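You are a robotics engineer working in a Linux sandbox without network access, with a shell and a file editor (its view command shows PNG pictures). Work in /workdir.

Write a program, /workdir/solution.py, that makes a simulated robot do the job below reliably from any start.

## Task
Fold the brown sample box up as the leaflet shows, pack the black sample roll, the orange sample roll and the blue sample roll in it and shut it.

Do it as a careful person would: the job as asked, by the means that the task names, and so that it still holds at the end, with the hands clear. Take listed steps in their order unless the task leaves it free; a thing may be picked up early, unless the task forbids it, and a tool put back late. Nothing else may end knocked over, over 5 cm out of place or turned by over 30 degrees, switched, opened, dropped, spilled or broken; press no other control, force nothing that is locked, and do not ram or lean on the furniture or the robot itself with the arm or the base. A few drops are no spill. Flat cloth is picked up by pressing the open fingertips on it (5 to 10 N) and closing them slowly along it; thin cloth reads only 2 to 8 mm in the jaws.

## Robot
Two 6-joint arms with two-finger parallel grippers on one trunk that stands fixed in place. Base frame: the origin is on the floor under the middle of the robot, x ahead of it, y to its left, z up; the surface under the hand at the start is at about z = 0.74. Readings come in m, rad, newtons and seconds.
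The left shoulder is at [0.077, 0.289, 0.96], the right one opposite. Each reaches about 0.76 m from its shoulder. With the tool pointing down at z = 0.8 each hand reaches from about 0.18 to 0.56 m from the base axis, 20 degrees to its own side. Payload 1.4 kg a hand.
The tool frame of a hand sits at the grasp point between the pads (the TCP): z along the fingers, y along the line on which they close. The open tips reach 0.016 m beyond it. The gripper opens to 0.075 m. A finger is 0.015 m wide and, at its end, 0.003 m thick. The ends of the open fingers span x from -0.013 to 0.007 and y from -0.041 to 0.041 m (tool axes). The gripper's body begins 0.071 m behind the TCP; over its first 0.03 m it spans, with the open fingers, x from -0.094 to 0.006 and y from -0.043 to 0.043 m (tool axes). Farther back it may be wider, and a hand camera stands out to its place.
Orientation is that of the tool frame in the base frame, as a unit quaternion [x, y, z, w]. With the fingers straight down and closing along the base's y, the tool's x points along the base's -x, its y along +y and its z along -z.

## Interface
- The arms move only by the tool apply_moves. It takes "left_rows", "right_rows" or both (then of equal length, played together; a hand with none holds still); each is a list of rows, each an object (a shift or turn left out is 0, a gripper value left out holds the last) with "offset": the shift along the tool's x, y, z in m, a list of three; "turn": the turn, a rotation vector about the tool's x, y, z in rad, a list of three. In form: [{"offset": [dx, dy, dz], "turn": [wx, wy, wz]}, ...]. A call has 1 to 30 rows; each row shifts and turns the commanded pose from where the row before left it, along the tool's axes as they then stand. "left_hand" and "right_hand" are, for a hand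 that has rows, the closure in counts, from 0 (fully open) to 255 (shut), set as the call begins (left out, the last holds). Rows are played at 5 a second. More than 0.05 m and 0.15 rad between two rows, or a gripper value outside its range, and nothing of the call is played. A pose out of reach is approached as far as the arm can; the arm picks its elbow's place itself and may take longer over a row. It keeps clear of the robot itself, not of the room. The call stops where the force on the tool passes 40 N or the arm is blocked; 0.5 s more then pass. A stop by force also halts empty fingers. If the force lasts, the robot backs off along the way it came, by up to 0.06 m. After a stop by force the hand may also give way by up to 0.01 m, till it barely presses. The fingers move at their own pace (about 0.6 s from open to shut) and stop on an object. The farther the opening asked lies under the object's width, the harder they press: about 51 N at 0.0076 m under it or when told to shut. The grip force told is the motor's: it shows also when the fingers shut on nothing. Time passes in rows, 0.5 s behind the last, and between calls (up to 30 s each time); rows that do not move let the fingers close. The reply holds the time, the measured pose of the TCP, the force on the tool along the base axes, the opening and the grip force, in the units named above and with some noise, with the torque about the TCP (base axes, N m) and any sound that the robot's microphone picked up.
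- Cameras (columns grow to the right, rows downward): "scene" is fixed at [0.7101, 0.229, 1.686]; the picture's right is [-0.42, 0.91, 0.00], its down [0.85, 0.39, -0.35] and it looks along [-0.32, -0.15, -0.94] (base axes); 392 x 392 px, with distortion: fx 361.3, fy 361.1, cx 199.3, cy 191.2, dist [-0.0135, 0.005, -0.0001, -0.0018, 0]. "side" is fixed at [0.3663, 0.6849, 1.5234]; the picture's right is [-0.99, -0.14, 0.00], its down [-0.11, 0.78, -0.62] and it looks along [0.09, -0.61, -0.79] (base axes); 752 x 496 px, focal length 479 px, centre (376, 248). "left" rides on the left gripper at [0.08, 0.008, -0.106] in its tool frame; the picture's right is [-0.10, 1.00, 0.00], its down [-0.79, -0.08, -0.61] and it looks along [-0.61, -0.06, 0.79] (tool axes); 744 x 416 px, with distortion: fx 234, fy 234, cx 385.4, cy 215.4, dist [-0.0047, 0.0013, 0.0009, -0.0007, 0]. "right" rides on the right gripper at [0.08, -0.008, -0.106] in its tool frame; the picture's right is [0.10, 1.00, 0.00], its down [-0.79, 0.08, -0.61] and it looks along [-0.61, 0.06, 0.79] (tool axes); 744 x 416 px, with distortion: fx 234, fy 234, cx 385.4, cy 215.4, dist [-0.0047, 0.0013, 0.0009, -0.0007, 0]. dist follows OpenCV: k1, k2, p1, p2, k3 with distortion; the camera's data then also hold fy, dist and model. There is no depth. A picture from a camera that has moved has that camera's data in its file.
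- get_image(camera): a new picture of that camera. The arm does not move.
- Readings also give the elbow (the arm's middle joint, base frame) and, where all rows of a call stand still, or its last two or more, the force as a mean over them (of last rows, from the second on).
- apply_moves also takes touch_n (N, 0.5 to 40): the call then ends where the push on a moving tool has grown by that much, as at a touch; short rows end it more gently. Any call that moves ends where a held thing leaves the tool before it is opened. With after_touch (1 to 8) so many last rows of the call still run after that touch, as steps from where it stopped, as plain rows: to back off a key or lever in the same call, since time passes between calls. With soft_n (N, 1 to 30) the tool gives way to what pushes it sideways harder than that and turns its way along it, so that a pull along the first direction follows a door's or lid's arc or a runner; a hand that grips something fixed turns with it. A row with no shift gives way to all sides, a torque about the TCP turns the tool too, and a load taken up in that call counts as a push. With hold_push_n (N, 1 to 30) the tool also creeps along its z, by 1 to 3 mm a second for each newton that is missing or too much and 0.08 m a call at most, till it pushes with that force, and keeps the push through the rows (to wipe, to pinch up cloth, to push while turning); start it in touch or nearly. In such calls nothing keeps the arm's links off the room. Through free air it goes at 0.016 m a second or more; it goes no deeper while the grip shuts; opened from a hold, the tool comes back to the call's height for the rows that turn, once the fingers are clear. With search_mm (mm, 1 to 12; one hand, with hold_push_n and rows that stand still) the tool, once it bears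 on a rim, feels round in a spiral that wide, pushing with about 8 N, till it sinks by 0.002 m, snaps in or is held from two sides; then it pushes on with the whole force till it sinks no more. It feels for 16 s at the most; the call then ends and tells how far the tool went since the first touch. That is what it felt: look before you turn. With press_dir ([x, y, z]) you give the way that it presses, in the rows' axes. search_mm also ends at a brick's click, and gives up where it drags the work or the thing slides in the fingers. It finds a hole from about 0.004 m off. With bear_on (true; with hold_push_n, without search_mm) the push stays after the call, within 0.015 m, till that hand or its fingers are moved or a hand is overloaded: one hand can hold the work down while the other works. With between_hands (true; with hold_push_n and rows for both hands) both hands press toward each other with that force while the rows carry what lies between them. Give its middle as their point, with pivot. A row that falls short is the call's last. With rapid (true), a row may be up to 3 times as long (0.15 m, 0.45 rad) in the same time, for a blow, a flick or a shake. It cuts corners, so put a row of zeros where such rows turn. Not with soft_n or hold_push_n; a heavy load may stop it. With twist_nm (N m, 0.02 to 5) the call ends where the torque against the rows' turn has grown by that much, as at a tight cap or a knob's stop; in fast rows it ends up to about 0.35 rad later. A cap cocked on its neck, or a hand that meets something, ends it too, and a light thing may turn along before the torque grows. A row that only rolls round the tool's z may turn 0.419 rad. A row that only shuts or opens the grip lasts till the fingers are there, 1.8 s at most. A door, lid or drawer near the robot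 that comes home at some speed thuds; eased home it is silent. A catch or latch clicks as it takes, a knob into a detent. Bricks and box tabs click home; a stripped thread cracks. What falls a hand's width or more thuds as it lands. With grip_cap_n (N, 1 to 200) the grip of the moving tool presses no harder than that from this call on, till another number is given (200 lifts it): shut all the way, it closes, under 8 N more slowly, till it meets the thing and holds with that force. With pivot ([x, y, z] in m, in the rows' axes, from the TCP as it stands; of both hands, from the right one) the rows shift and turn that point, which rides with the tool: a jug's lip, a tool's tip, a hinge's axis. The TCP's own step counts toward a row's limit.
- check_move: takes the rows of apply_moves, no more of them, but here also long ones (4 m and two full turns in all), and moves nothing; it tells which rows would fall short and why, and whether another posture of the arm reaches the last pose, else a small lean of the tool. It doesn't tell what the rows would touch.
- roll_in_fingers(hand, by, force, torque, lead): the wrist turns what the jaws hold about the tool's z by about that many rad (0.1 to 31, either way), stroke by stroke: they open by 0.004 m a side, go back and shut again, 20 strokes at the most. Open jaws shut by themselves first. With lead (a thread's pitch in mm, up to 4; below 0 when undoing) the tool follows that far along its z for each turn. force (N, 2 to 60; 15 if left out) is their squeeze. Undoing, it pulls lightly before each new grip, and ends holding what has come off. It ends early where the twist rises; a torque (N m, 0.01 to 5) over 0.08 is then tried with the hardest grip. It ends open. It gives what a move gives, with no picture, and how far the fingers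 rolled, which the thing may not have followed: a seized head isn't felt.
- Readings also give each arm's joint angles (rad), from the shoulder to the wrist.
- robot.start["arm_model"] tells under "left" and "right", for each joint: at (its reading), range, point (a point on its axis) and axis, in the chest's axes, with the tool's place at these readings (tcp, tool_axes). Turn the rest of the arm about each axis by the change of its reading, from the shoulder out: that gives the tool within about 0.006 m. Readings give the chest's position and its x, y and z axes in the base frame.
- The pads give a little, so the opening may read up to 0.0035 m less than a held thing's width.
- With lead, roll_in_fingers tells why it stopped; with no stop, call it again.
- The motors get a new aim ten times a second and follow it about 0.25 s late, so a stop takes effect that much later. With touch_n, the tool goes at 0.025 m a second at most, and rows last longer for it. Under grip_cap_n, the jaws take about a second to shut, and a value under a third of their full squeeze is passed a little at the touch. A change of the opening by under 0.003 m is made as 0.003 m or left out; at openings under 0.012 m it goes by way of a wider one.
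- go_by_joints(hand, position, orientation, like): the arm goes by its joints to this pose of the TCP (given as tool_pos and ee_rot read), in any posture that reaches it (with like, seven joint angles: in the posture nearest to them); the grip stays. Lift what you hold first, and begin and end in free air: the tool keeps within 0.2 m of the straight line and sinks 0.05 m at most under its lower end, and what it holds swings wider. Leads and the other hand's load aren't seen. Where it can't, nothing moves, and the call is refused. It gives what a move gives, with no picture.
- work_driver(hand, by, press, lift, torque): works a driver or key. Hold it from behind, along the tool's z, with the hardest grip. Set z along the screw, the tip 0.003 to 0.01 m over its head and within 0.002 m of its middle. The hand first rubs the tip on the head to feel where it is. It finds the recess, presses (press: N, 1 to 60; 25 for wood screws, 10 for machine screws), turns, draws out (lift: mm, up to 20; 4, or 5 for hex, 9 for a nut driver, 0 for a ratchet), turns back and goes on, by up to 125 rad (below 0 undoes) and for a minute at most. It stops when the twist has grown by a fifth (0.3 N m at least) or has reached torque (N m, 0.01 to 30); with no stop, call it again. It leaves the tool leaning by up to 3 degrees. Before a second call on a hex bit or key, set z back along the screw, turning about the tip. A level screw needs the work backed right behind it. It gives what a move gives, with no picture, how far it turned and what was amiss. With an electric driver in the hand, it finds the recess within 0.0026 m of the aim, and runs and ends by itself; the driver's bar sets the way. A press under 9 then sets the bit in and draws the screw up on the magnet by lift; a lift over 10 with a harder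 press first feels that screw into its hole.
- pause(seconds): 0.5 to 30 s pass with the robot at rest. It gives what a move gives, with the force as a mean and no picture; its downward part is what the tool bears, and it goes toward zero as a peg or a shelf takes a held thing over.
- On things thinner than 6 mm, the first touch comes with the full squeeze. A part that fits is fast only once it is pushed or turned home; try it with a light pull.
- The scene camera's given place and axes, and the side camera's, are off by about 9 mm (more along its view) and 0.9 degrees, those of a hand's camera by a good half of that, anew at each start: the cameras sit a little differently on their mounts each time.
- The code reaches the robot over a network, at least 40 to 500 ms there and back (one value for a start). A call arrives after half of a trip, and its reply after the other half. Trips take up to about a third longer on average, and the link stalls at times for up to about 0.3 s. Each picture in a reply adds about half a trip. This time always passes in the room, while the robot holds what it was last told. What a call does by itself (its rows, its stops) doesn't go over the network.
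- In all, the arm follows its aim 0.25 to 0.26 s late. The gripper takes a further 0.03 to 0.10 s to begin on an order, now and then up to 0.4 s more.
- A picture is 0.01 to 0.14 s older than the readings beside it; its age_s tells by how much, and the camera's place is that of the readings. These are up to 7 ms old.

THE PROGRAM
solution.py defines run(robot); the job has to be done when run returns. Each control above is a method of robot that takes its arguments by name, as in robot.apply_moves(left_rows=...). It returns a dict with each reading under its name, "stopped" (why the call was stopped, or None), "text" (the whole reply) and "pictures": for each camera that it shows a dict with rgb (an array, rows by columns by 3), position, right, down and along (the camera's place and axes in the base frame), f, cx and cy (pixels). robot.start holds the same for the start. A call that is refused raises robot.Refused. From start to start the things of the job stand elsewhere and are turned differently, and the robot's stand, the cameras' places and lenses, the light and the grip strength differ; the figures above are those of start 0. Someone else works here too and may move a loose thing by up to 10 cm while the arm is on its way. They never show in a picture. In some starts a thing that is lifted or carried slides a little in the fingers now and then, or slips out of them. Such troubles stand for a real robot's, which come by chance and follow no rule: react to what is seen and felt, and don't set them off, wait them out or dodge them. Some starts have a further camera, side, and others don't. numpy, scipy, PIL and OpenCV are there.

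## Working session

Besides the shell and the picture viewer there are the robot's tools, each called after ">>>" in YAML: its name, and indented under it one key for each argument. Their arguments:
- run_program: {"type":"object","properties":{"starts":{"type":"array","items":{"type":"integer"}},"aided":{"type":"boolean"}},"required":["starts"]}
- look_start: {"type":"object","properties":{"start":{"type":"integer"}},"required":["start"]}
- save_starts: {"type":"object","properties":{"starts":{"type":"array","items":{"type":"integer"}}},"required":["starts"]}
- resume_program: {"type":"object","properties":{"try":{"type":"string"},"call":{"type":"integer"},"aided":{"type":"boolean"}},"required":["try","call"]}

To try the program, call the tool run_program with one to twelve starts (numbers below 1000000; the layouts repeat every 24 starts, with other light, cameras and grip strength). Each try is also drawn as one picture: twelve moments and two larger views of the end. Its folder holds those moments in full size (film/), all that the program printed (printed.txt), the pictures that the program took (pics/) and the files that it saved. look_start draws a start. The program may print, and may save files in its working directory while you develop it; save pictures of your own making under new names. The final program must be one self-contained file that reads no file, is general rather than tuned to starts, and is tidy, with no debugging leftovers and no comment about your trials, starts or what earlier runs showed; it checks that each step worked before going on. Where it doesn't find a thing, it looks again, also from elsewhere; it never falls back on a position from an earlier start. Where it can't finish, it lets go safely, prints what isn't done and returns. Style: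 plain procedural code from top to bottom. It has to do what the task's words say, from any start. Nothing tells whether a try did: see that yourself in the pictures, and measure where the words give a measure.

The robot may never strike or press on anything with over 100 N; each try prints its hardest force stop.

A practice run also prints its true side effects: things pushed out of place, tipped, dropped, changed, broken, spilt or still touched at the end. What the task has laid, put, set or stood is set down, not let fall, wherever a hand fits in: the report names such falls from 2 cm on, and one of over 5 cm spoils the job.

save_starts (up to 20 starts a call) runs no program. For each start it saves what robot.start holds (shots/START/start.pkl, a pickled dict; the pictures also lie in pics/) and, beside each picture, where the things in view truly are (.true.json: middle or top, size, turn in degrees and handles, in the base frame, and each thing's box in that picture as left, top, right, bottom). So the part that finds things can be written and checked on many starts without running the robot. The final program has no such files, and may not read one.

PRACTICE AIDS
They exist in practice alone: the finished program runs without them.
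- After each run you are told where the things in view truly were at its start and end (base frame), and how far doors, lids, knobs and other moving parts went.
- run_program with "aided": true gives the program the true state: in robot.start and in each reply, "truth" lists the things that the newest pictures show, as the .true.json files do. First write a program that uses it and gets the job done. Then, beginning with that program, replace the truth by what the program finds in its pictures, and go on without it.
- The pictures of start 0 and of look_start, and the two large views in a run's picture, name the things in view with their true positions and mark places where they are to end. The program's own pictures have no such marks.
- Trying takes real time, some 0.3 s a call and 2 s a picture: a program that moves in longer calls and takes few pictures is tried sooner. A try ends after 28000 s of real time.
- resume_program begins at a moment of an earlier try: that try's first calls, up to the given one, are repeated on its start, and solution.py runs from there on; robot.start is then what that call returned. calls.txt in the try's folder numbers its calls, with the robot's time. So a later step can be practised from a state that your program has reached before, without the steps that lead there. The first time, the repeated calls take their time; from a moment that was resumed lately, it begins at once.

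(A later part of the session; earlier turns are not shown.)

View /workdir/v/scenes0.png

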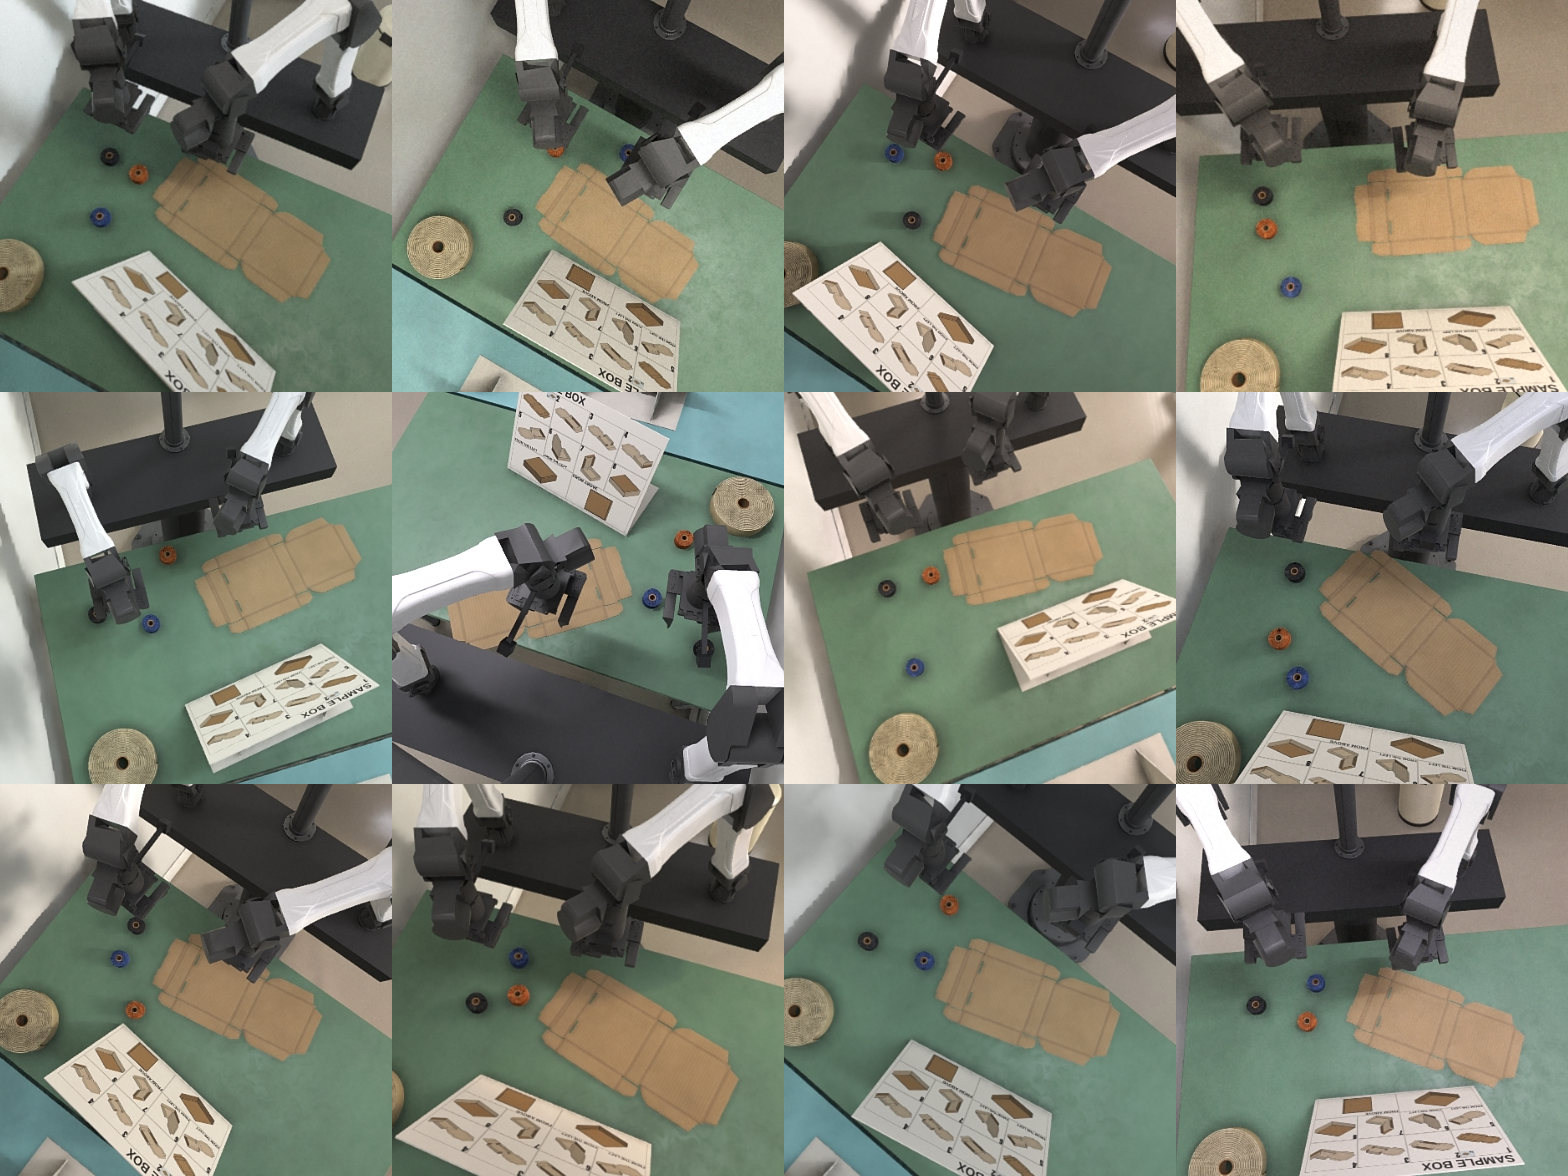

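View /workdir/v/scenes1.png

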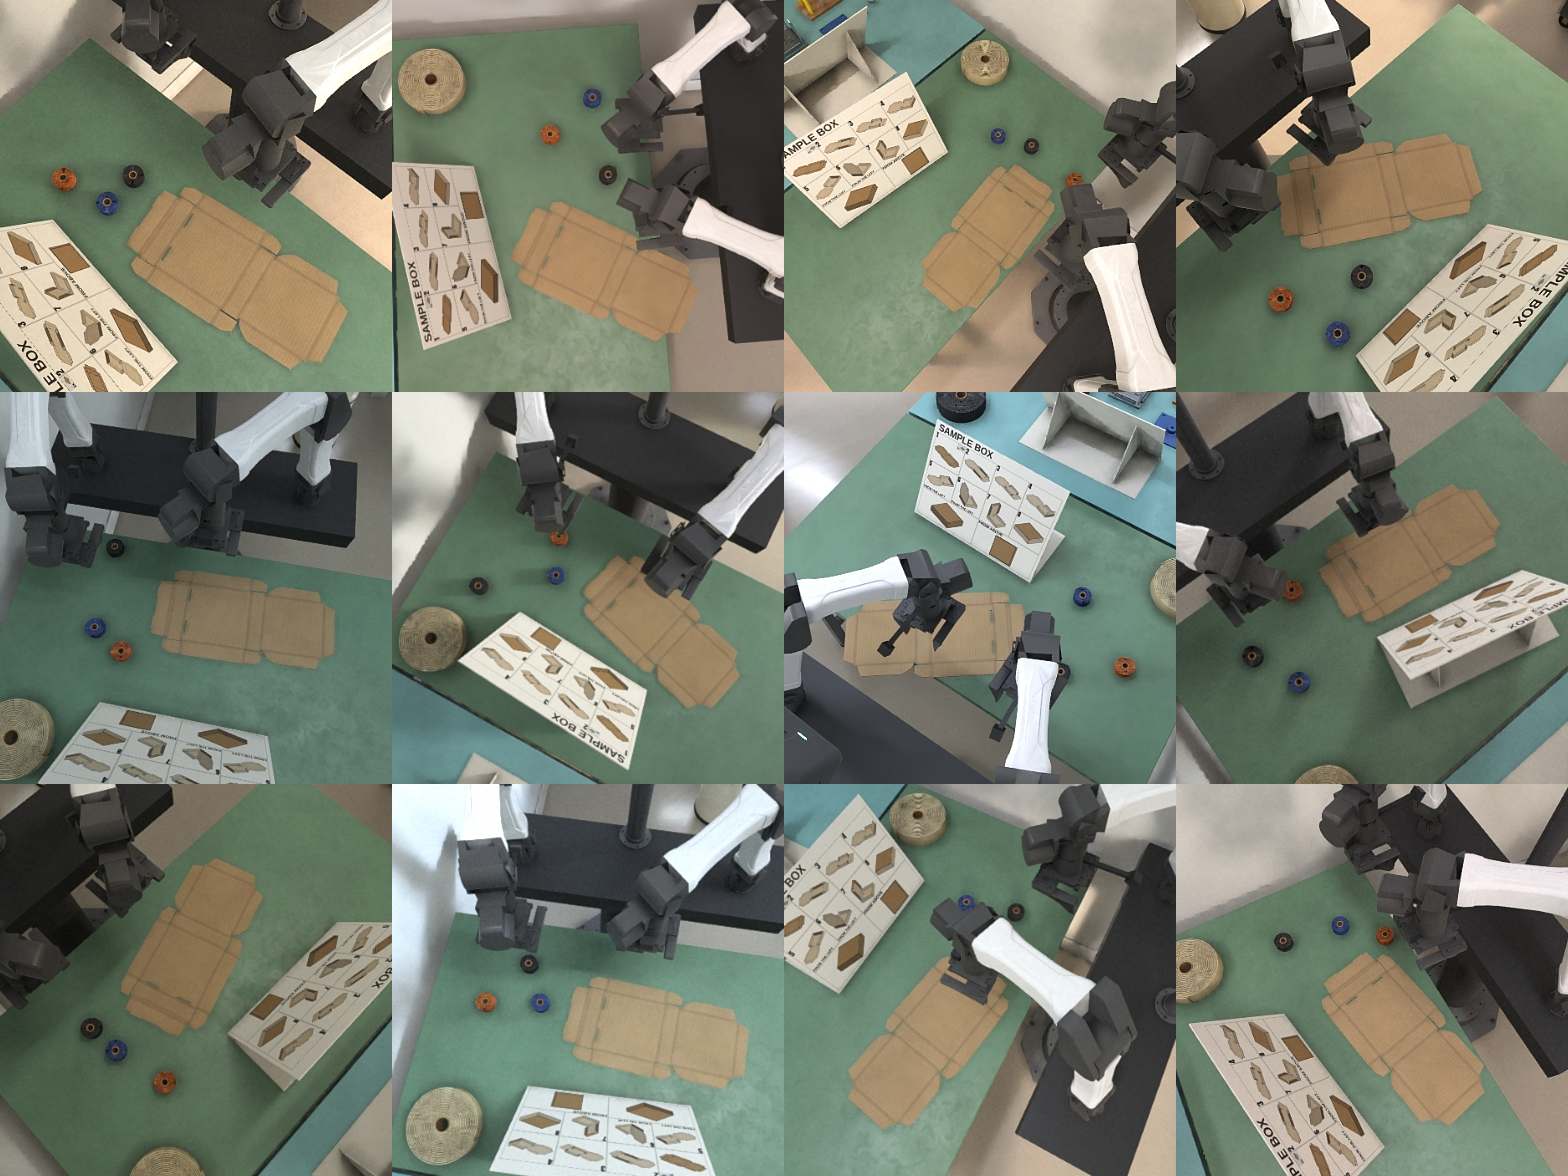

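```bash
cd /workdir; python3 - <<'E'
import json,glob
th={}
for s in [3,27]:
  for f in glob.glob(f'shots/{s}/pics/*.true.json'):
    for t in json.load(open(f))['things']: th[t['name']]=t
for n,t in th.items():
    t=dict(t); t.pop('box',None); print(t)
names=set()
for f in glob.glob(f'shots/*/pics/*.true.json'):
    for t in json.load(open(f))['things']: names.add(t['name'])
print(sorted(names))
import pickle
for s in [3,5,13]:
    print(pickle.load(open(f'shots/{s}/start.pkl','rb'))['text'])
E
cat > solution.py <<'E'
import numpy as np, cv2
from scipy.spatial.transform import Rotation as Rot
def run(robot):
    r=robot.start
    print(type(robot), [m for m in dir(robot) if not m.startswith('_')])
    def pose(x,y,z,pitch):
        R=Rot.from_euler('y',-pitch,degrees=True)*Rot.from_quat([0,1,0,0])
        return [x,y,z],R.as_quat().tolist()
    for i,(x,y,z,p) in enumerate([(0.55,0.2,0.92,10),(0.62,0.12,0.88,10),(0.62,0.22,0.88,10),(0.62,0.32,0.88,10),(0.66,0.3,0.90,25),(0.66,0.2,0.90,25),(0.66,0.1,0.90,25)]):
        pos,q=pose(x,y,z,p)
        try:
            r=robot.go_by_joints(hand='left',position=pos,orientation=q)
            print(r['text'])
            r=robot.get_image(camera='left')
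            print(r['text'], list(r.keys()))
        except robot.Refused as e:
            print('refused',e)
E
```

```text
{'name': 'brown sample box', 'centre': [0.458, 0.199, 0.741], 'size': [0.163, 0.173, 0.003], 'yaw': 0.0, 'tilt': 0, 'foot_top_z': [0.74, 0.743]}
{'name': 'black sample roll', 'centre': [0.396, -0.215, 0.752], 'size': [0.052, 0.051, 0.025], 'yaw': 131.0, 'tilt': 0, 'foot_top_z': [0.74, 0.765]}
{'name': 'brown sample box inside', 'top': [0.458, 0.201, 0.743], 'size': [0.136, 0.136], 'yaw': 0.0}
{'name': 'orange sample roll', 'centre': [0.485, -0.204, 0.752], 'size': [0.052, 0.051, 0.025], 'yaw': -138.0, 'tilt': 0, 'foot_top_z': [0.74, 0.765]}
{'name': 'blue sample roll', 'centre': [0.638, -0.142, 0.752], 'size': [0.052, 0.051, 0.025], 'yaw': -141.0, 'tilt': 0, 'foot_top_z': [0.74, 0.765]}
{'name': 'brown sample box left side', 'centre': [0.357, 0.2, 0.741], 'moves': 'turns', 'axis': [0.01, 1.0, 0.0], 'pivot': [0.377, 0.2, 0.741], 'now': 0.0, 'shut_open': [90.0, 0.0]}
{'name': 'brown sample box left front ear', 'centre': [0.357, 0.093, 0.741], 'handles': [[0.365, 0.075, 0.741]], 'moves': 'turns', 'axis': [-1.0, 0.01, 0.0], 'pivot': [0.356, 0.117, 0.741], 'now': 0.0, 'shut_open': [90.0, 0.0]}
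{'name': 'brown sample box left back ear', 'centre': [0.358, 0.305, 0.741], 'handles': [[0.366, 0.32, 0.741]], 'moves': 'turns', 'axis': [1.0, -0.01, 0.0], 'pivot': [0.357, 0.283, 0.741], 'now': 0.0, 'shut_open': [90.0, 0.0]}
{'name': 'brown sample box front wall', 'centre': [0.458, 0.093, 0.741], 'moves': 'turns', 'axis': [-1.0, 0.01, 0.0], 'pivot': [0.458, 0.113, 0.741], 'now': -0.0, 'shut_open': [90.0, 0.0]}
{'name': 'brown sample box back wall', 'centre': [0.459, 0.305, 0.741], 'moves': 'turns', 'axis': [1.0, -0.01, 0.0], 'pivot': [0.459, 0.286, 0.741], 'now': -0.0, 'shut_open': [90.0, 0.0]}
{'name': 'brown sample box wall top', 'centre': [0.457, 0.071, 0.741], 'moves': 'turns', 'axis': [-1.0, 0.01, 0.0], 'pivot': [0.458, 0.075, 0.741], 'now': 0.0, 'shut_open': [90.0, 0.0]}
{'name': 'brown sample box inner wall', 'centre': [0.457, 0.049, 0.741], 'handles': [[0.457, 0.038, 0.741]], 'moves': 'turns', 'axis': [-1.0, 0.01, 0.0], 'pivot': [0.457, 0.068, 0.741], 'now': 0.0, 'shut_open': [90.0, 0.0]}
{'name': 'brown sample box right side', 'centre': [0.559, 0.199, 0.741], 'moves': 'turns', 'axis': [-0.01, -1.0, 0.0], 'pivot': [0.54, 0.199, 0.741], 'now': 0.0, 'shut_open': [90.0, 0.0]}
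{'name': 'brown sample box left lid wing', 'centre': [0.368, 0.409, 0.741], 'handles': [[0.36, 0.417, 0.741]], 'moves': 'turns', 'axis': [0.01, 1.0, 0.0], 'pivot': [0.382, 0.406, 0.741], 'now': 0.0, 'shut_open': [90.0, 0.0]}
{'name': 'brown sample box right front ear', 'centre': [0.558, 0.092, 0.741], 'handles': [[0.554, 0.075, 0.741]], 'moves': 'turns', 'axis': [-1.0, 0.01, 0.0], 'pivot': [0.559, 0.115, 0.741], 'now': 0.0, 'shut_open': [90.0, 0.0]}
{'name': 'brown sample box right back ear', 'centre': [0.559, 0.304, 0.741], 'handles': [[0.555, 0.319, 0.741]], 'moves': 'turns', 'axis': [1.0, -0.01, 0.0], 'pivot': [0.56, 0.282, 0.741], 'now': 0.0, 'shut_open': [90.0, 0.0]}
['black sample roll', 'blue sample roll', 'brown sample box', 'brown sample box back wall', 'brown sample box front wall', 'brown sample box inner wall', 'brown sample box inside', 'brown sample box left back ear', 'brown sample box left front ear', 'brown sample box left lid wing', 'brown sample box left side', 'brown sample box lid', 'brown sample box lid flap', 'brown sample box right back ear', 'brown sample box right front ear', 'brown sample box right lid wing', 'brown sample box right side', 'brown sample box wall top', 'orange sample roll']
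t: 0.0
left_tool_pos: [0.3475, 0.1878, 0.9525]
left_ee_rot: [0.0, 1.0, -0.004, 0.0]
left_contact_force: [0.3, 0.5, 0.6]
left_moment: [0.01, 0.02, 0.02]
left_opening: 0.075
left_grasp_force: 0.0
left_joint angles: [0.325, 0.298, 0.0, 1.59, 1.251, 1.564, 0.325]
left_elbow: [0.153, 0.2689, 1.2119]
right_tool_pos: [0.3102, -0.123, 0.9525]
right_ee_rot: [-0.001, 1.0, 0.005, 0.001]
right_contact_force: [-0.4, -0.3, 0.3]
right_moment: [0.0, 0.0, 0.02]
right_opening: 0.075
right_grasp_force: 0.1
right_joint angles: [0.538, 0.271, 0.0, 1.625, 1.239, 1.564, 0.536]
right_elbow: [0.138, -0.2541, 1.214]
chest position: [0.0001, -0.0001, 0.96]
chest axes: [[1.0, -0.0002, 0.0], [0.0002, 1.0, 0.0], [0.0, 0.0, 1.0]]
t: 0.0
left_tool_pos: [0.257, 0.0874, 0.9923]
left_ee_rot: [0.002, 1.0, 0.004, 0.001]
left_contact_force: [0.0, -0.1, 0.0]
left_moment: [0.01, -0.02, 0.01]
left_opening: 0.0749
left_grasp_force: 0.0
left_joint angles: [0.728, 0.194, 0.0, 1.564, 1.389, 1.578, 0.723]
left_elbow: [0.113, 0.2529, 1.2191]
right_tool_pos: [0.3346, -0.2111, 0.9525]
right_ee_rot: [0.003, 1.0, 0.003, 0.004]
right_contact_force: [-0.1, 0.0, 0.8]
right_moment: [0.0, 0.01, -0.01]
right_opening: 0.0749
right_grasp_force: 0.1
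right_joint angles: [0.271, 0.222, 0.0, 1.688, 1.225, 1.567, 0.274]
right_elbow: [0.1348, -0.2792, 1.218]
chest position: [-0.0001, -0.0001, 0.96]
chest axes: [[1.0, -0.0002, 0.0], [0.0002, 1.0, 0.0], [0.0, 0.0, 1.0]]
t: 0.0
left_tool_pos: [0.3062, 0.1351, 0.9845]
left_ee_rot: [0.002, 1.0, 0.002, 0.003]
left_contact_force: [0.4, -0.1, -0.2]
left_moment: [0.01, -0.02, 0.04]
left_opening: 0.075
left_grasp_force: 0.1
left_joint angles: [0.52, 0.234, 0.0, 1.545, 1.361, 1.576, 0.517]
left_elbow: [0.13, 0.26, 1.2171]
right_tool_pos: [0.3249, -0.0807, 0.9525]
right_ee_rot: [-0.003, 1.0, -0.003, 0.004]
right_contact_force: [-0.1, 0.4, 0.4]
right_moment: [0.0, -0.03, 0.01]
right_opening: 0.075
right_grasp_force: 0.0
right_joint angles: [0.621, 0.414, 0.0, 1.431, 1.293, 1.578, 0.616]
right_elbow: [0.1631, -0.2268, 1.2018]
chest position: [-0.0, 0.0001, 0.9599]
chest axes: [[1.0, -0.0002, 0.0], [0.0002, 1.0, 0.0], [0.0, 0.0, 1.0]]
```

>>> run_program:
  starts: [3]
  aided: true

```text
start 3: the program ran to its end; ended at 1 s after 7 calls; force stops 0; side effects: none; picture: runs/003_start3/film.png
truly, at the start (base frame, m): brown sample box middle [0.458, 0.199, 0.741], turned 0.0 degrees; black sample roll middle [0.396, -0.215, 0.752], turned 131.0 degrees; brown sample box inside top [0.458, 0.201, 0.743], turned 0.0 degrees; orange sample roll middle [0.485, -0.204, 0.752], turned -138.0 degrees; blue sample roll middle [0.638, -0.142, 0.752], turned -141.0 degrees; brown sample box left side middle [0.357, 0.2, 0.741], turned to 0.0 degrees (shut 90.0, open 0.0); brown sample box left front ear middle [0.357, 0.093, 0.741], turned to 0.0 degrees (shut 90.0, open 0.0); brown sample box left back ear middle [0.358, 0.305, 0.741], turned to 0.0 degrees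 (shut 90.0, open 0.0); brown sample box front wall middle [0.458, 0.093, 0.741], turned to -0.0 degrees (shut 90.0, open 0.0); brown sample box back wall middle [0.459, 0.305, 0.741], turned to -0.0 degrees (shut 90.0, open 0.0); brown sample box wall top middle [0.457, 0.071, 0.741], turned to 0.0 degrees (shut 90.0, open 0.0); brown sample box inner wall middle [0.457, 0.049, 0.741], turned to 0.0 degrees (shut 90.0, open 0.0); brown sample box right side middle [0.559, 0.199, 0.741], turned to 0.0 degrees (shut 90.0, open 0.0); brown sample box left lid wing middle [0.368, 0.409, 0.741], turned to 0.0 degrees (shut 90.0, open 0.0); brown sample box right front ear middle [0.558, 0.092, 0.741], turned to 0.0 degrees (shut 90.0, open 0.0); brown sample box right back ear middle [0.559, 0.304, 0.741], turned to 0.0 degrees (shut 90.0, open 0.0)
truly, at the end (base frame, m): brown sample box middle [0.458, 0.199, 0.741], turned 0.0 degrees; black sample roll middle [0.396, -0.215, 0.752], turned 131.0 degrees; brown sample box inside top [0.458, 0.201, 0.743], turned 0.0 degrees; orange sample roll middle [0.485, -0.204, 0.752], turned -138.0 degrees; blue sample roll middle [0.638, -0.142, 0.752], turned -141.0 degrees; brown sample box left side middle [0.357, 0.2, 0.741], turned to 0.0 degrees (shut 90.0, open 0.0); brown sample box left front ear middle [0.357, 0.093, 0.741], turned to 0.0 degrees (shut 90.0, open 0.0); brown sample box left back ear middle [0.358, 0.305, 0.741], turned to 0.0 degrees (shut 90.0, open 0.0); brown sample box front wall middle [0.458, 0.093, 0.741], turned to -0.0 degrees (shut 90.0, open 0.0); brown sample box back wall middle [0.459, 0.305, 0.741], turned to -0.0 degrees (shut 90.0, open 0.0); brown sample box wall top middle [0.457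, 0.071, 0.741], turned to 0.0 degrees (shut 90.0, open 0.0); brown sample box inner wall middle [0.457, 0.049, 0.741], turned to 0.0 degrees (shut 90.0, open 0.0); brown sample box right side middle [0.559, 0.199, 0.741], turned to 0.0 degrees (shut 90.0, open 0.0); brown sample box left lid wing middle [0.368, 0.409, 0.741], turned to 0.0 degrees (shut 90.0, open 0.0); brown sample box right front ear middle [0.558, 0.092, 0.741], turned to 0.0 degrees (shut 90.0, open 0.0); brown sample box right back ear middle [0.559, 0.304, 0.741], turned to 0.0 degrees (shut 90.0, open 0.0)
truly, parts that move: brown sample box left side turns from 90 (shut) to 0 (open) degrees: 0 at the start, 0 to 0 on the way, 0 at the end; brown sample box left front ear turns from 90 (shut) to 0 (open) degrees: 0 at the start, 0 to 0 on the way, 0 at the end; brown sample box left back ear turns from 90 (shut) to 0 (open) degrees: 0 at the start, 0 to 0 on the way, 0 at the end; brown sample box front wall turns from 90 (shut) to 0 (open) degrees: -0 at the start, -0 to -0 on the way, -0 at the end; brown sample box back wall turns from 90 (shut) to 0 (open) degrees: -0 at the start, -0 to -0 on the way, -0 at the end; brown sample box wall top turns from 90 (shut) to 0 (open) degrees: 0 at the start, 0 to 0 on the way, 0 at the end; brown sample box inner wall turns from 90 (shut) to 0 (open) degrees: 0 at the start, 0 to 0 on the way, 0 at the end; brown sample box right side turns from 90 (shut) to 0 (open) degrees: 0 at the start, 0 to 0 on the way, 0 at the end
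<class '__main__.Robot'> ['Refused', 'start']
refused it found no way there; nothing moved
refused it found no way there; nothing moved
refused it found no way there; nothing moved
refused it found no way there; nothing moved
refused it found no way there; nothing moved
refused it found no way there; nothing moved
refused it found no way there; nothing moved
```

```bash
cd /workdir; cat > tools/kin0.py <<'E'
import pickle,numpy as np
from scipy.spatial.transform import Rotation as Rot
np.set_printoptions(precision=4,suppress=True,linewidth=150)
for s in [0,5,13]:
  st=pickle.load(open(f'shots/{s}/start.pkl','rb'))
  for h in ['left','right']:
    m=st['arm_model'][h]
    # bring to canonical q=[0,0,0,pi/2... ]
    q=np.array([0,0,0,np.pi/2,np.pi/2,np.pi/2,0])
    P=np.array(m['point']);A=np.array(m['axis']);tcp=np.array(m['tcp']);T=np.array(m['tool_axes']).T
    for j in range(7):
        if j==2: continue
        R=Rot.from_rotvec(A[j]/np.linalg.norm(A[j])*(q[j]-m['at'][j])).as_matrix()
        for k in range(j+1,7):
            P[k]=P[j]+R@(P[k]-P[j]);A[k]=R@A[k]
        tcp=P[j]+R@(tcp-P[j]);T=R@T
    if s==0: print(np.hstack([P,A]))
    print(s,h,tcp,T.ravel())
E
python3 tools/kin0.py; ls runs/003_start3 runs/003_start3/*
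```

```text
[[ 0.06    0.3    -0.0409  0.      0.     -1.    ]
 [ 0.08    0.3     0.     -0.      1.      0.    ]
 [ 0.08    0.3     0.      0.      0.      0.    ]
 [ 0.08    0.3     0.264  -0.      1.      0.    ]
 [ 0.325   0.3     0.324  -0.      1.      0.    ]
 [ 0.3645  0.3     0.25    1.      0.     -0.    ]
 [ 0.325   0.3     0.2147 -0.     -0.      1.    ]]
0 left [0.281  0.3    0.0837] [-1. -0.  0. -0.  1.  0.  0.  0. -1.]
[[ 0.06   -0.3    -0.0409  0.      0.      1.    ]
 [ 0.08   -0.3    -0.     -0.0001  1.      0.    ]
 [ 0.08   -0.3    -0.      0.      0.      0.    ]
 [ 0.08   -0.3     0.264  -0.0001  1.     -0.    ]
 [ 0.325  -0.2999  0.324  -0.0001  1.     -0.    ]
 [ 0.3645 -0.2999  0.2501 -1.     -0.0001 -0.0001]
 [ 0.325  -0.3     0.2147  0.0001 -0.     -1.    ]]
0 right [ 0.2809 -0.3     0.0837] [-1.     -0.0001  0.0001 -0.      1.     -0.     -0.0001 -0.     -1.    ]
5 left [0.281  0.3    0.0837] [-1.      0.0001  0.0001  0.0001  1.      0.     -0.0001  0.     -1.    ]
5 right [ 0.281  -0.3     0.0837] [-1.     -0.0001 -0.0001 -0.0002  1.     -0.      0.0001 -0.0001 -1.    ]
13 left [0.281  0.3    0.0837] [-1.      0.     -0.     -0.      1.     -0.0001  0.     -0.0001 -1.    ]
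13 right [ 0.281  -0.3     0.0837] [-1.      0.0001  0.0001  0.0001  1.      0.0001 -0.0001  0.0001 -1.    ]
runs/003_start3/film.png
runs/003_start3/printed.txt
runs/003_start3/solution.py

runs/003_start3:
film
film.png
pics
printed.txt
solution.py

runs/003_start3/film:
00_0s.png
01_0s.png
02_0s.png
03_0s.png
04_0s.png
05_0s.png
06_1s.png
07_1s.png
08_1s.png
09_1s.png
10_1s.png
11_1s.png

runs/003_start3/pics:
000_left.json
000_left.png
000_right.json
000_right.png
000_scene.json
000_scene.png
000_side.json
000_side.png
```

```bash
cd /workdir; cat > tools/kin.py <<'E'
import numpy as np
from scipy.spatial.transform import Rotation as Rot
T0=np.diag([-1.,1,-1])
LO=np.array([-2.583,-1.536,0,0.035,-1.536,0.035,-2.059]);HI=np.array([3.019,2.059,0,3.054,1.536,3.107,2.059])
def Rx(a): c,s=np.cos(a),np.sin(a); return np.array([[1,0,0],[0,c,-s],[0,s,c]])
def Ry(a): c,s=np.cos(a),np.sin(a); return np.array([[c,0,s],[0,1,0],[-s,0,c]])
def Rz(a): c,s=np.cos(a),np.sin(a); return np.array([[c,-s,0],[s,c,0],[0,0,1]])
def ik(hand,p,R):
    s=1 if hand=='left' else -1
    W=np.asarray(p)+R@np.array([-0.044,0,-0.1663])-np.array([0.06,0.3*s,0.96])
    az=np.arctan2(W[1],W[0])
    M=Rz(-az)@R@T0
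    a=np.arcsin(np.clip(-M[1,2],-1,1)); th=np.arctan2(M[0,2],M[2,2]); g=np.arctan2(M[1,0],M[1,1])
    r=np.hypot(W[0],W[1])-0.02+0.074*np.sin(th); z=W[2]+0.074*np.cos(th)
    d=np.hypot(r,z); L1=0.264; L2=np.hypot(0.245,0.06)
    c=(L1*L1+d*d-L2*L2)/(2*L1*d)
    q1=np.arctan2(r,z)-np.arccos(np.clip(c,-1,1))
    er,ez=r-L1*np.sin(q1),z-L1*np.cos(q1)
    f=np.arctan2(-ez,er)+np.arctan2(0.06,0.245)
    q=np.array([-s*az,q1,0,f-q1+np.pi/2,th-f+np.pi/2,s*a+np.pi/2,s*g])
    m=np.delete(np.minimum(q-LO,HI-q),2).min()
    return q,m,L1+L2-d
def fk(hand,q):
    s=1 if hand=='left' else -1
    R=Rz(-s*q[0]); p=np.array([0.06,0.3*s,0.96])+R@[0.02,0,0]; pts=[p]
    R=R@Ry(q[1]); p=p+R@[0,0,0.264]; pts.append(p)
    R=R@Ry(q[3]-np.pi/2); p=p+R@[0.245,0,0.06]; pts.append(p)
    R=R@Ry(q[4]-np.pi/2); p=p+R@[0,0,-0.074]; pts.append(p)
    R=R@Rx(s*(q[5]-np.pi/2))@Rz(s*q[6])@T0
    return p+R@[0.044,0,0.1663],R,pts
if __name__=='__main__':
    np.set_printoptions(precision=3,suppress=True)
    print(ik('left',[0.3133,0.1139,0.9518],Rot.from_quat([0.002,1,-0.004,0]).as_matrix()))
    print(ik('right',[0.3117,-0.1187,0.9515],Rot.from_quat([-0.001,1,0.004,0.001]).as_matrix()))
    print(fk('right',[0.546,0.284,0.0,1.613,1.239,1.564,0.545])[0])
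    for (x,y,z,p) in [(0.6,0.2,0.92,25),(0.65,0.15,0.85,25),(0.65,0.3,0.85,25),(0.7,0.15,0.9,45),(0.7,0.3,0.9,45),(0.62,0.3,0.82,15)]:
        print(ik('left',[x,y,z],Ry(-np.radians(p))@T0))
E
python3 tools/kin.py
cat > solution.py <<'E'
import numpy as np, cv2
from scipy.spatial.transform import Rotation as Rot
def run(robot):
    r=robot.start
    def pose(x,y,z,pitch):
        R=Rot.from_euler('y',-pitch,degrees=True)*Rot.from_quat([0,1,0,0])
        return [x,y,z],R.as_quat().tolist()
    for i,(x,y,z,p) in enumerate([(0.6,0.2,0.92,25),(0.65,0.15,0.85,25),(0.65,0.32,0.85,25),(0.72,0.35,0.9,45),(0.72,0.25,0.9,45),(0.72,0.15,0.9,45),(0.72,0.15,0.82,45),(0.72,0.25,0.82,45),(0.72,0.35,0.82,45)]):
        pos,q=pose(x,y,z,p)
        try:
            r=robot.go_by_joints(hand='left',position=pos,orientation=q)
            if i==0: print(r['text'])
            r=robot.get_image(camera='left')
            if i==0: print(r['text'], list(r.keys()))
        except robot.Refused as e:
            print('refused',e)
E
```

```text
(array([0.556, 0.301, 0.   , 1.589, 1.247, 1.564, 0.553]), np.float64(0.2889707897393865), np.float64(0.11294050259352129))
(array([0.547, 0.285, 0.   , 1.611, 1.239, 1.565, 0.545]), np.float64(0.2965272844210056), np.float64(0.11659966105789471))
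[ 0.312 -0.119  0.951]
(array([0.194, 1.   , 0.   , 0.596, 1.117, 1.652, 0.176]), np.float64(0.41913360876985273), np.float64(0.008137174621470789))
(array([0.262, 1.336, 0.   , 0.24 , 1.143, 1.68 , 0.238]), np.float64(0.2051710078601731), np.float64(-0.02770382978882635))
(array([-0.   ,  1.327,  0.   ,  0.24 ,  1.138,  1.571,  0.   ]), np.float64(0.20517100786017287), np.float64(-0.007557500036735942))
(array([0.265, 1.295, 0.   , 0.24 , 0.838, 1.757, 0.189]), np.float64(0.2051710078601731), np.float64(-0.005534167422674319))
(array([-0.   ,  1.051,  0.   ,  0.72 ,  0.585,  1.571,  0.   ]), np.float64(0.6854184389035439), np.float64(0.014803868255910846))
(array([-0.   ,  1.374,  0.   ,  0.24 ,  1.265,  1.571,  0.   ]), np.float64(0.20517100786017287), np.float64(-0.014260861910680989))
```

>>> run_program:
  starts: [3]

```text
start 3: the program ran to its end; ended at 4 s after 12 calls; force stops 0; side effects: none; picture: runs/004_start3/film.png
truly, at the start (base frame, m): brown sample box middle [0.458, 0.199, 0.741], turned 0.0 degrees; black sample roll middle [0.396, -0.215, 0.752], turned 131.0 degrees; brown sample box inside top [0.458, 0.201, 0.743], turned 0.0 degrees; orange sample roll middle [0.485, -0.204, 0.752], turned -138.0 degrees; blue sample roll middle [0.638, -0.142, 0.752], turned -141.0 degrees; brown sample box left side middle [0.357, 0.2, 0.741], turned to 0.0 degrees (shut 90.0, open 0.0); brown sample box left front ear middle [0.357, 0.093, 0.741], turned to 0.0 degrees (shut 90.0, open 0.0); brown sample box left back ear middle [0.358, 0.305, 0.741], turned to 0.0 degrees (shut 90.0, open 0.0); brown sample box front wall middle [0.458, 0.093, 0.741], turned to -0.0 degrees (shut 90.0, open 0.0); brown sample box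 back wall middle [0.459, 0.305, 0.741], turned to -0.0 degrees (shut 90.0, open 0.0); brown sample box wall top middle [0.457, 0.071, 0.741], turned to 0.0 degrees (shut 90.0, open 0.0); brown sample box inner wall middle [0.457, 0.049, 0.741], turned to 0.0 degrees (shut 90.0, open 0.0); brown sample box right side middle [0.559, 0.199, 0.741], turned to 0.0 degrees (shut 90.0, open 0.0); brown sample box left lid wing middle [0.368, 0.409, 0.741], turned to 0.0 degrees (shut 90.0, open 0.0); brown sample box right front ear middle [0.558, 0.092, 0.741], turned to 0.0 degrees (shut 90.0, open 0.0); brown sample box right back ear middle [0.559, 0.304, 0.741], turned to 0.0 degrees (shut 90.0, open 0.0)
truly, at the end (base frame, m): brown sample box middle [0.458, 0.199, 0.741], turned 0.0 degrees; black sample roll middle [0.396, -0.215, 0.752], turned 131.0 degrees; brown sample box inside top [0.458, 0.201, 0.743], turned 0.0 degrees; orange sample roll middle [0.485, -0.204, 0.752], turned -138.0 degrees; blue sample roll middle [0.638, -0.142, 0.752], turned -141.0 degrees; brown sample box right back ear middle [0.559, 0.304, 0.741], turned to 0.0 degrees (shut 90.0, open 0.0); brown sample box right lid wing middle [0.551, 0.408, 0.741], turned to 0.0 degrees (shut 90.0, open 0.0); leaflet middle [0.812, 0.188, 0.873], turned -92.0 degrees; brown sample box right side middle [0.559, 0.199, 0.741], turned to 0.0 degrees (shut 90.0, open 0.0); brown sample box lid middle [0.459, 0.405, 0.741], turned to 0.0 degrees (shut 90.0, open 0.0); brown sample box back wall middle [0.459, 0.305, 0.741], turned to -0.0 degrees (shut 90.0, open 0.0); brown sample box lid flap middle [0.46, 0.502, 0.741], turned to 0.0 degrees (shut 90.0, open 0.0); brown sample box left front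 ear middle [0.357, 0.093, 0.741], turned to 0.0 degrees (shut 90.0, open 0.0); brown sample box inner wall middle [0.457, 0.049, 0.741], turned to 0.0 degrees (shut 90.0, open 0.0); brown sample box right front ear middle [0.558, 0.092, 0.741], turned to 0.0 degrees (shut 90.0, open 0.0); brown sample box wall top middle [0.457, 0.071, 0.741], turned to 0.0 degrees (shut 90.0, open 0.0)
truly, parts that move: brown sample box left side turns from 90 (shut) to 0 (open) degrees: 0 at the start, 0 to 0 on the way, 0 at the end; brown sample box left front ear turns from 90 (shut) to 0 (open) degrees: 0 at the start, 0 to 0 on the way, 0 at the end; brown sample box left back ear turns from 90 (shut) to 0 (open) degrees: 0 at the start, 0 to 0 on the way, 0 at the end; brown sample box front wall turns from 90 (shut) to 0 (open) degrees: -0 at the start, -0 to -0 on the way, -0 at the end; brown sample box back wall turns from 90 (shut) to 0 (open) degrees: -0 at the start, -0 to -0 on the way, -0 at the end; brown sample box wall top turns from 90 (shut) to 0 (open) degrees: 0 at the start, 0 to 0 on the way, 0 at the end; brown sample box inner wall turns from 90 (shut) to 0 (open) degrees: 0 at the start, 0 to 0 on the way, 0 at the end; brown sample box right side turns from 90 (shut) to 0 (open) degrees: 0 at the start, 0 to 0 on the way, 0 at the end
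t: 1.4
left_tool_pos: [0.6003, 0.1976, 0.9214]
left_ee_rot: [0.002, 0.975, -0.004, 0.22]
left_contact_force: [7.8, -2.4, 1.6]
left_moment: [-0.01, 0.04, 0.04]
left_opening: 0.075
left_grasp_force: 0.1
left_joint angles: [0.197, 0.991, 0.0, 0.607, 1.107, 1.648, 0.176]
left_elbow: [0.2962, 0.2531, 1.105]
right_tool_pos: [0.3103, -0.123, 0.9525]
right_ee_rot: [-0.001, 1.0, 0.005, 0.001]
right_contact_force: [1.0, -0.4, -0.9]
right_moment: [-0.01, 0.02, 0.02]
right_opening: 0.075
right_grasp_force: 0.1
right_joint angles: [0.538, 0.271, 0.0, 1.625, 1.239, 1.562, 0.536]
right_elbow: [0.138, -0.2541, 1.214]
chest position: [0.0002, -0.0001, 0.96]
chest axes: [[1.0, 0.0, -0.0001], [0.0, 1.0, 0.0], [0.0001, 0.0, 1.0]]
taken ['stopped', 'text', 'taken', 'pictures']
refused it found no way there; nothing moved
refused it found no way there; nothing moved
refused it found no way there; nothing moved
refused it found no way there; nothing moved
refused it found no way there; nothing moved
refused it found no way there; nothing moved
```

```bash
cd /workdir; ls runs/004_start3/pics; cat runs/004_start3/calls.txt | cut -c1-150; python3 -c "
import cv2,glob,numpy as np
f=sorted(glob.glob('runs/004_start3/pics/*left.png'))[1:]
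cv2.imwrite('v/a.png',np.vstack([cv2.imread(x) for x in f]))"
```

```text
000_left.json
000_left.png
000_right.json
000_right.png
000_scene.json
000_scene.png
000_side.json
000_side.png
002_left.json
002_left.png
010_left.json
010_left.png
012_left.json
012_left.png
1 1.4 s go_by_joints
2 1.5 s get_image
3 3.0 s go_by_joints
4 3.1 s get_image
5 4.0 s go_by_joints
6 4.1 s get_image
```

View /workdir/v/a.png

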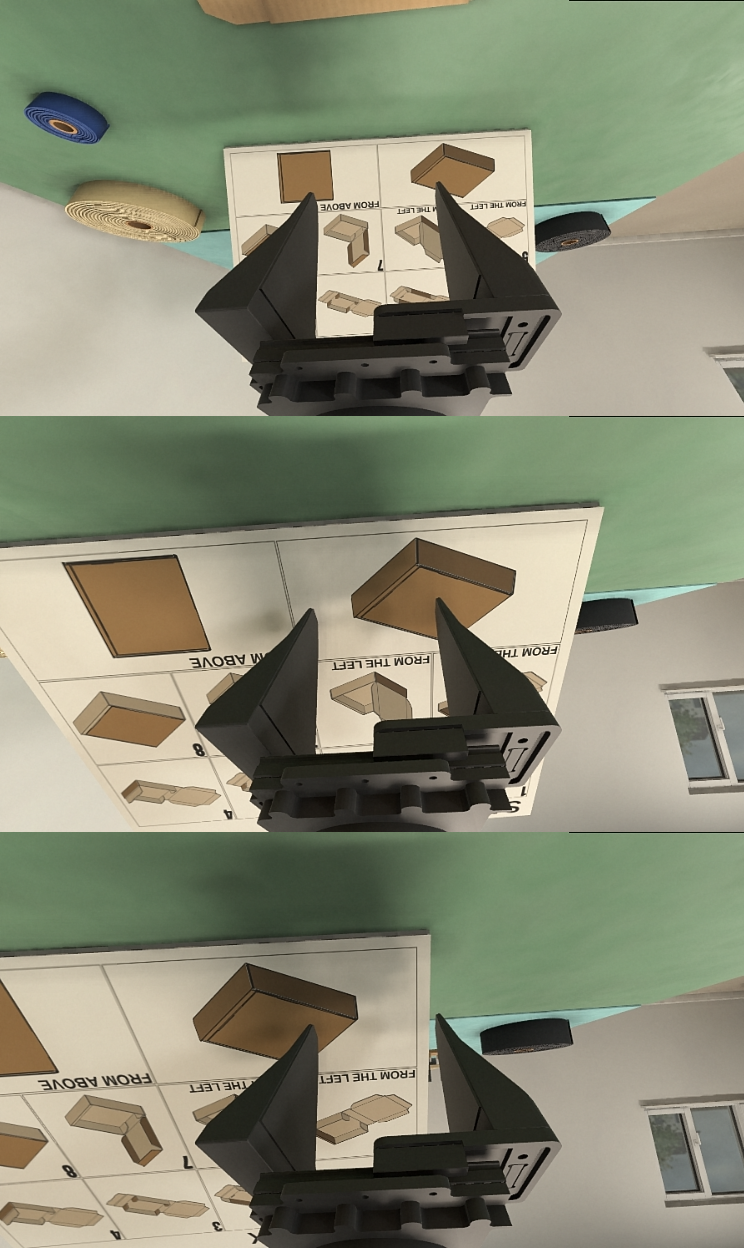

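```bash
cd /workdir; cat > solution.py <<'E'
import numpy as np, cv2
from scipy.spatial.transform import Rotation as Rot
def run(robot):
    def pose(x,y,z,pitch):
        R=Rot.from_euler('y',-pitch,degrees=True)*Rot.from_quat([0,1,0,0])
        return [x,y,z],R.as_quat().tolist()
    for i,(x,y,z,p) in enumerate([(0.68,0.2,1.03,60),(0.76,0.33,1.03,75),(0.76,0.2,1.03,75),(0.74,0.08,1.03,75),(0.72,0.1,0.97,65),(0.74,0.3,0.97,65)]):
        pos,q=pose(x,y,z,p)
        try:
            r=robot.go_by_joints(hand='left',position=pos,orientation=q)
            r=robot.get_image(camera='left')
        except robot.Refused as e:
            print('refused',e)
E
```

```text
(no output)
```

>>> run_program:
  starts: [3]

```text
start 3: the program ran to its end; ended at 7 s after 12 calls; force stops 0; side effects: none; picture: runs/005_start3/film.png
truly, at the start (base frame, m): brown sample box middle [0.458, 0.199, 0.741], turned 0.0 degrees; black sample roll middle [0.396, -0.215, 0.752], turned 131.0 degrees; brown sample box inside top [0.458, 0.201, 0.743], turned 0.0 degrees; orange sample roll middle [0.485, -0.204, 0.752], turned -138.0 degrees; blue sample roll middle [0.638, -0.142, 0.752], turned -141.0 degrees; brown sample box left side middle [0.357, 0.2, 0.741], turned to 0.0 degrees (shut 90.0, open 0.0); brown sample box left front ear middle [0.357, 0.093, 0.741], turned to 0.0 degrees (shut 90.0, open 0.0); brown sample box left back ear middle [0.358, 0.305, 0.741], turned to 0.0 degrees (shut 90.0, open 0.0); brown sample box front wall middle [0.458, 0.093, 0.741], turned to -0.0 degrees (shut 90.0, open 0.0); brown sample box back wall middle [0.459, 0.305, 0.741], turned to -0.0 degrees (shut 90.0, open 0.0); brown sample box wall top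 middle [0.457, 0.071, 0.741], turned to 0.0 degrees (shut 90.0, open 0.0); brown sample box inner wall middle [0.457, 0.049, 0.741], turned to 0.0 degrees (shut 90.0, open 0.0); brown sample box right side middle [0.559, 0.199, 0.741], turned to 0.0 degrees (shut 90.0, open 0.0); brown sample box left lid wing middle [0.368, 0.409, 0.741], turned to 0.0 degrees (shut 90.0, open 0.0); brown sample box right front ear middle [0.558, 0.092, 0.741], turned to 0.0 degrees (shut 90.0, open 0.0); brown sample box right back ear middle [0.559, 0.304, 0.741], turned to 0.0 degrees (shut 90.0, open 0.0)
truly, at the end (base frame, m): brown sample box middle [0.458, 0.199, 0.741], turned 0.0 degrees; black sample roll middle [0.396, -0.215, 0.752], turned 131.0 degrees; brown sample box inside top [0.458, 0.201, 0.743], turned 0.0 degrees; orange sample roll middle [0.485, -0.204, 0.752], turned -138.0 degrees; blue sample roll middle [0.638, -0.142, 0.752], turned -141.0 degrees; leaflet middle [0.812, 0.188, 0.873], turned -92.0 degrees; brown sample box right back ear middle [0.559, 0.304, 0.741], turned to 0.0 degrees (shut 90.0, open 0.0); brown sample box right side middle [0.559, 0.199, 0.741], turned to 0.0 degrees (shut 90.0, open 0.0); brown sample box right lid wing middle [0.551, 0.408, 0.741], turned to 0.0 degrees (shut 90.0, open 0.0); brown sample box left front ear middle [0.357, 0.093, 0.741], turned to 0.0 degrees (shut 90.0, open 0.0); brown sample box inner wall middle [0.457, 0.049, 0.741], turned to 0.0 degrees (shut 90.0, open 0.0); brown sample box wall top middle [0.457, 0.071, 0.741], turned to 0.0 degrees (shut 90.0, open 0.0); brown sample box front wall middle [0.458, 0.093, 0.741], turned to -0.0 degrees (shut 90.0, open 0.0); brown sample box right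 front ear middle [0.558, 0.092, 0.741], turned to 0.0 degrees (shut 90.0, open 0.0); brown sample box back wall middle [0.459, 0.305, 0.741], turned to -0.0 degrees (shut 90.0, open 0.0); brown sample box lid middle [0.459, 0.405, 0.741], turned to 0.0 degrees (shut 90.0, open 0.0)
truly, parts that move: brown sample box left side turns from 90 (shut) to 0 (open) degrees: 0 at the start, 0 to 0 on the way, 0 at the end; brown sample box left front ear turns from 90 (shut) to 0 (open) degrees: 0 at the start, 0 to 0 on the way, 0 at the end; brown sample box left back ear turns from 90 (shut) to 0 (open) degrees: 0 at the start, 0 to 0 on the way, 0 at the end; brown sample box front wall turns from 90 (shut) to 0 (open) degrees: -0 at the start, -0 to -0 on the way, -0 at the end; brown sample box back wall turns from 90 (shut) to 0 (open) degrees: -0 at the start, -0 to -0 on the way, -0 at the end; brown sample box wall top turns from 90 (shut) to 0 (open) degrees: 0 at the start, 0 to 0 on the way, 0 at the end; brown sample box inner wall turns from 90 (shut) to 0 (open) degrees: 0 at the start, 0 to 0 on the way, 0 at the end; brown sample box right side turns from 90 (shut) to 0 (open) degrees: 0 at the start, 0 to 0 on the way, 0 at the end
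```

```bash
cd /workdir; python3 -c "
import cv2,glob,numpy as np
f=sorted(glob.glob('runs/005_start3/pics/*left.png'))[1:]
I=[cv2.imread(x)[::-1,::-1] for x in f]
cv2.imwrite('v/a.png',np.vstack([np.hstack(I[i:i+2]) for i in (0,2,4)]))"
```

```text
(no output)
```

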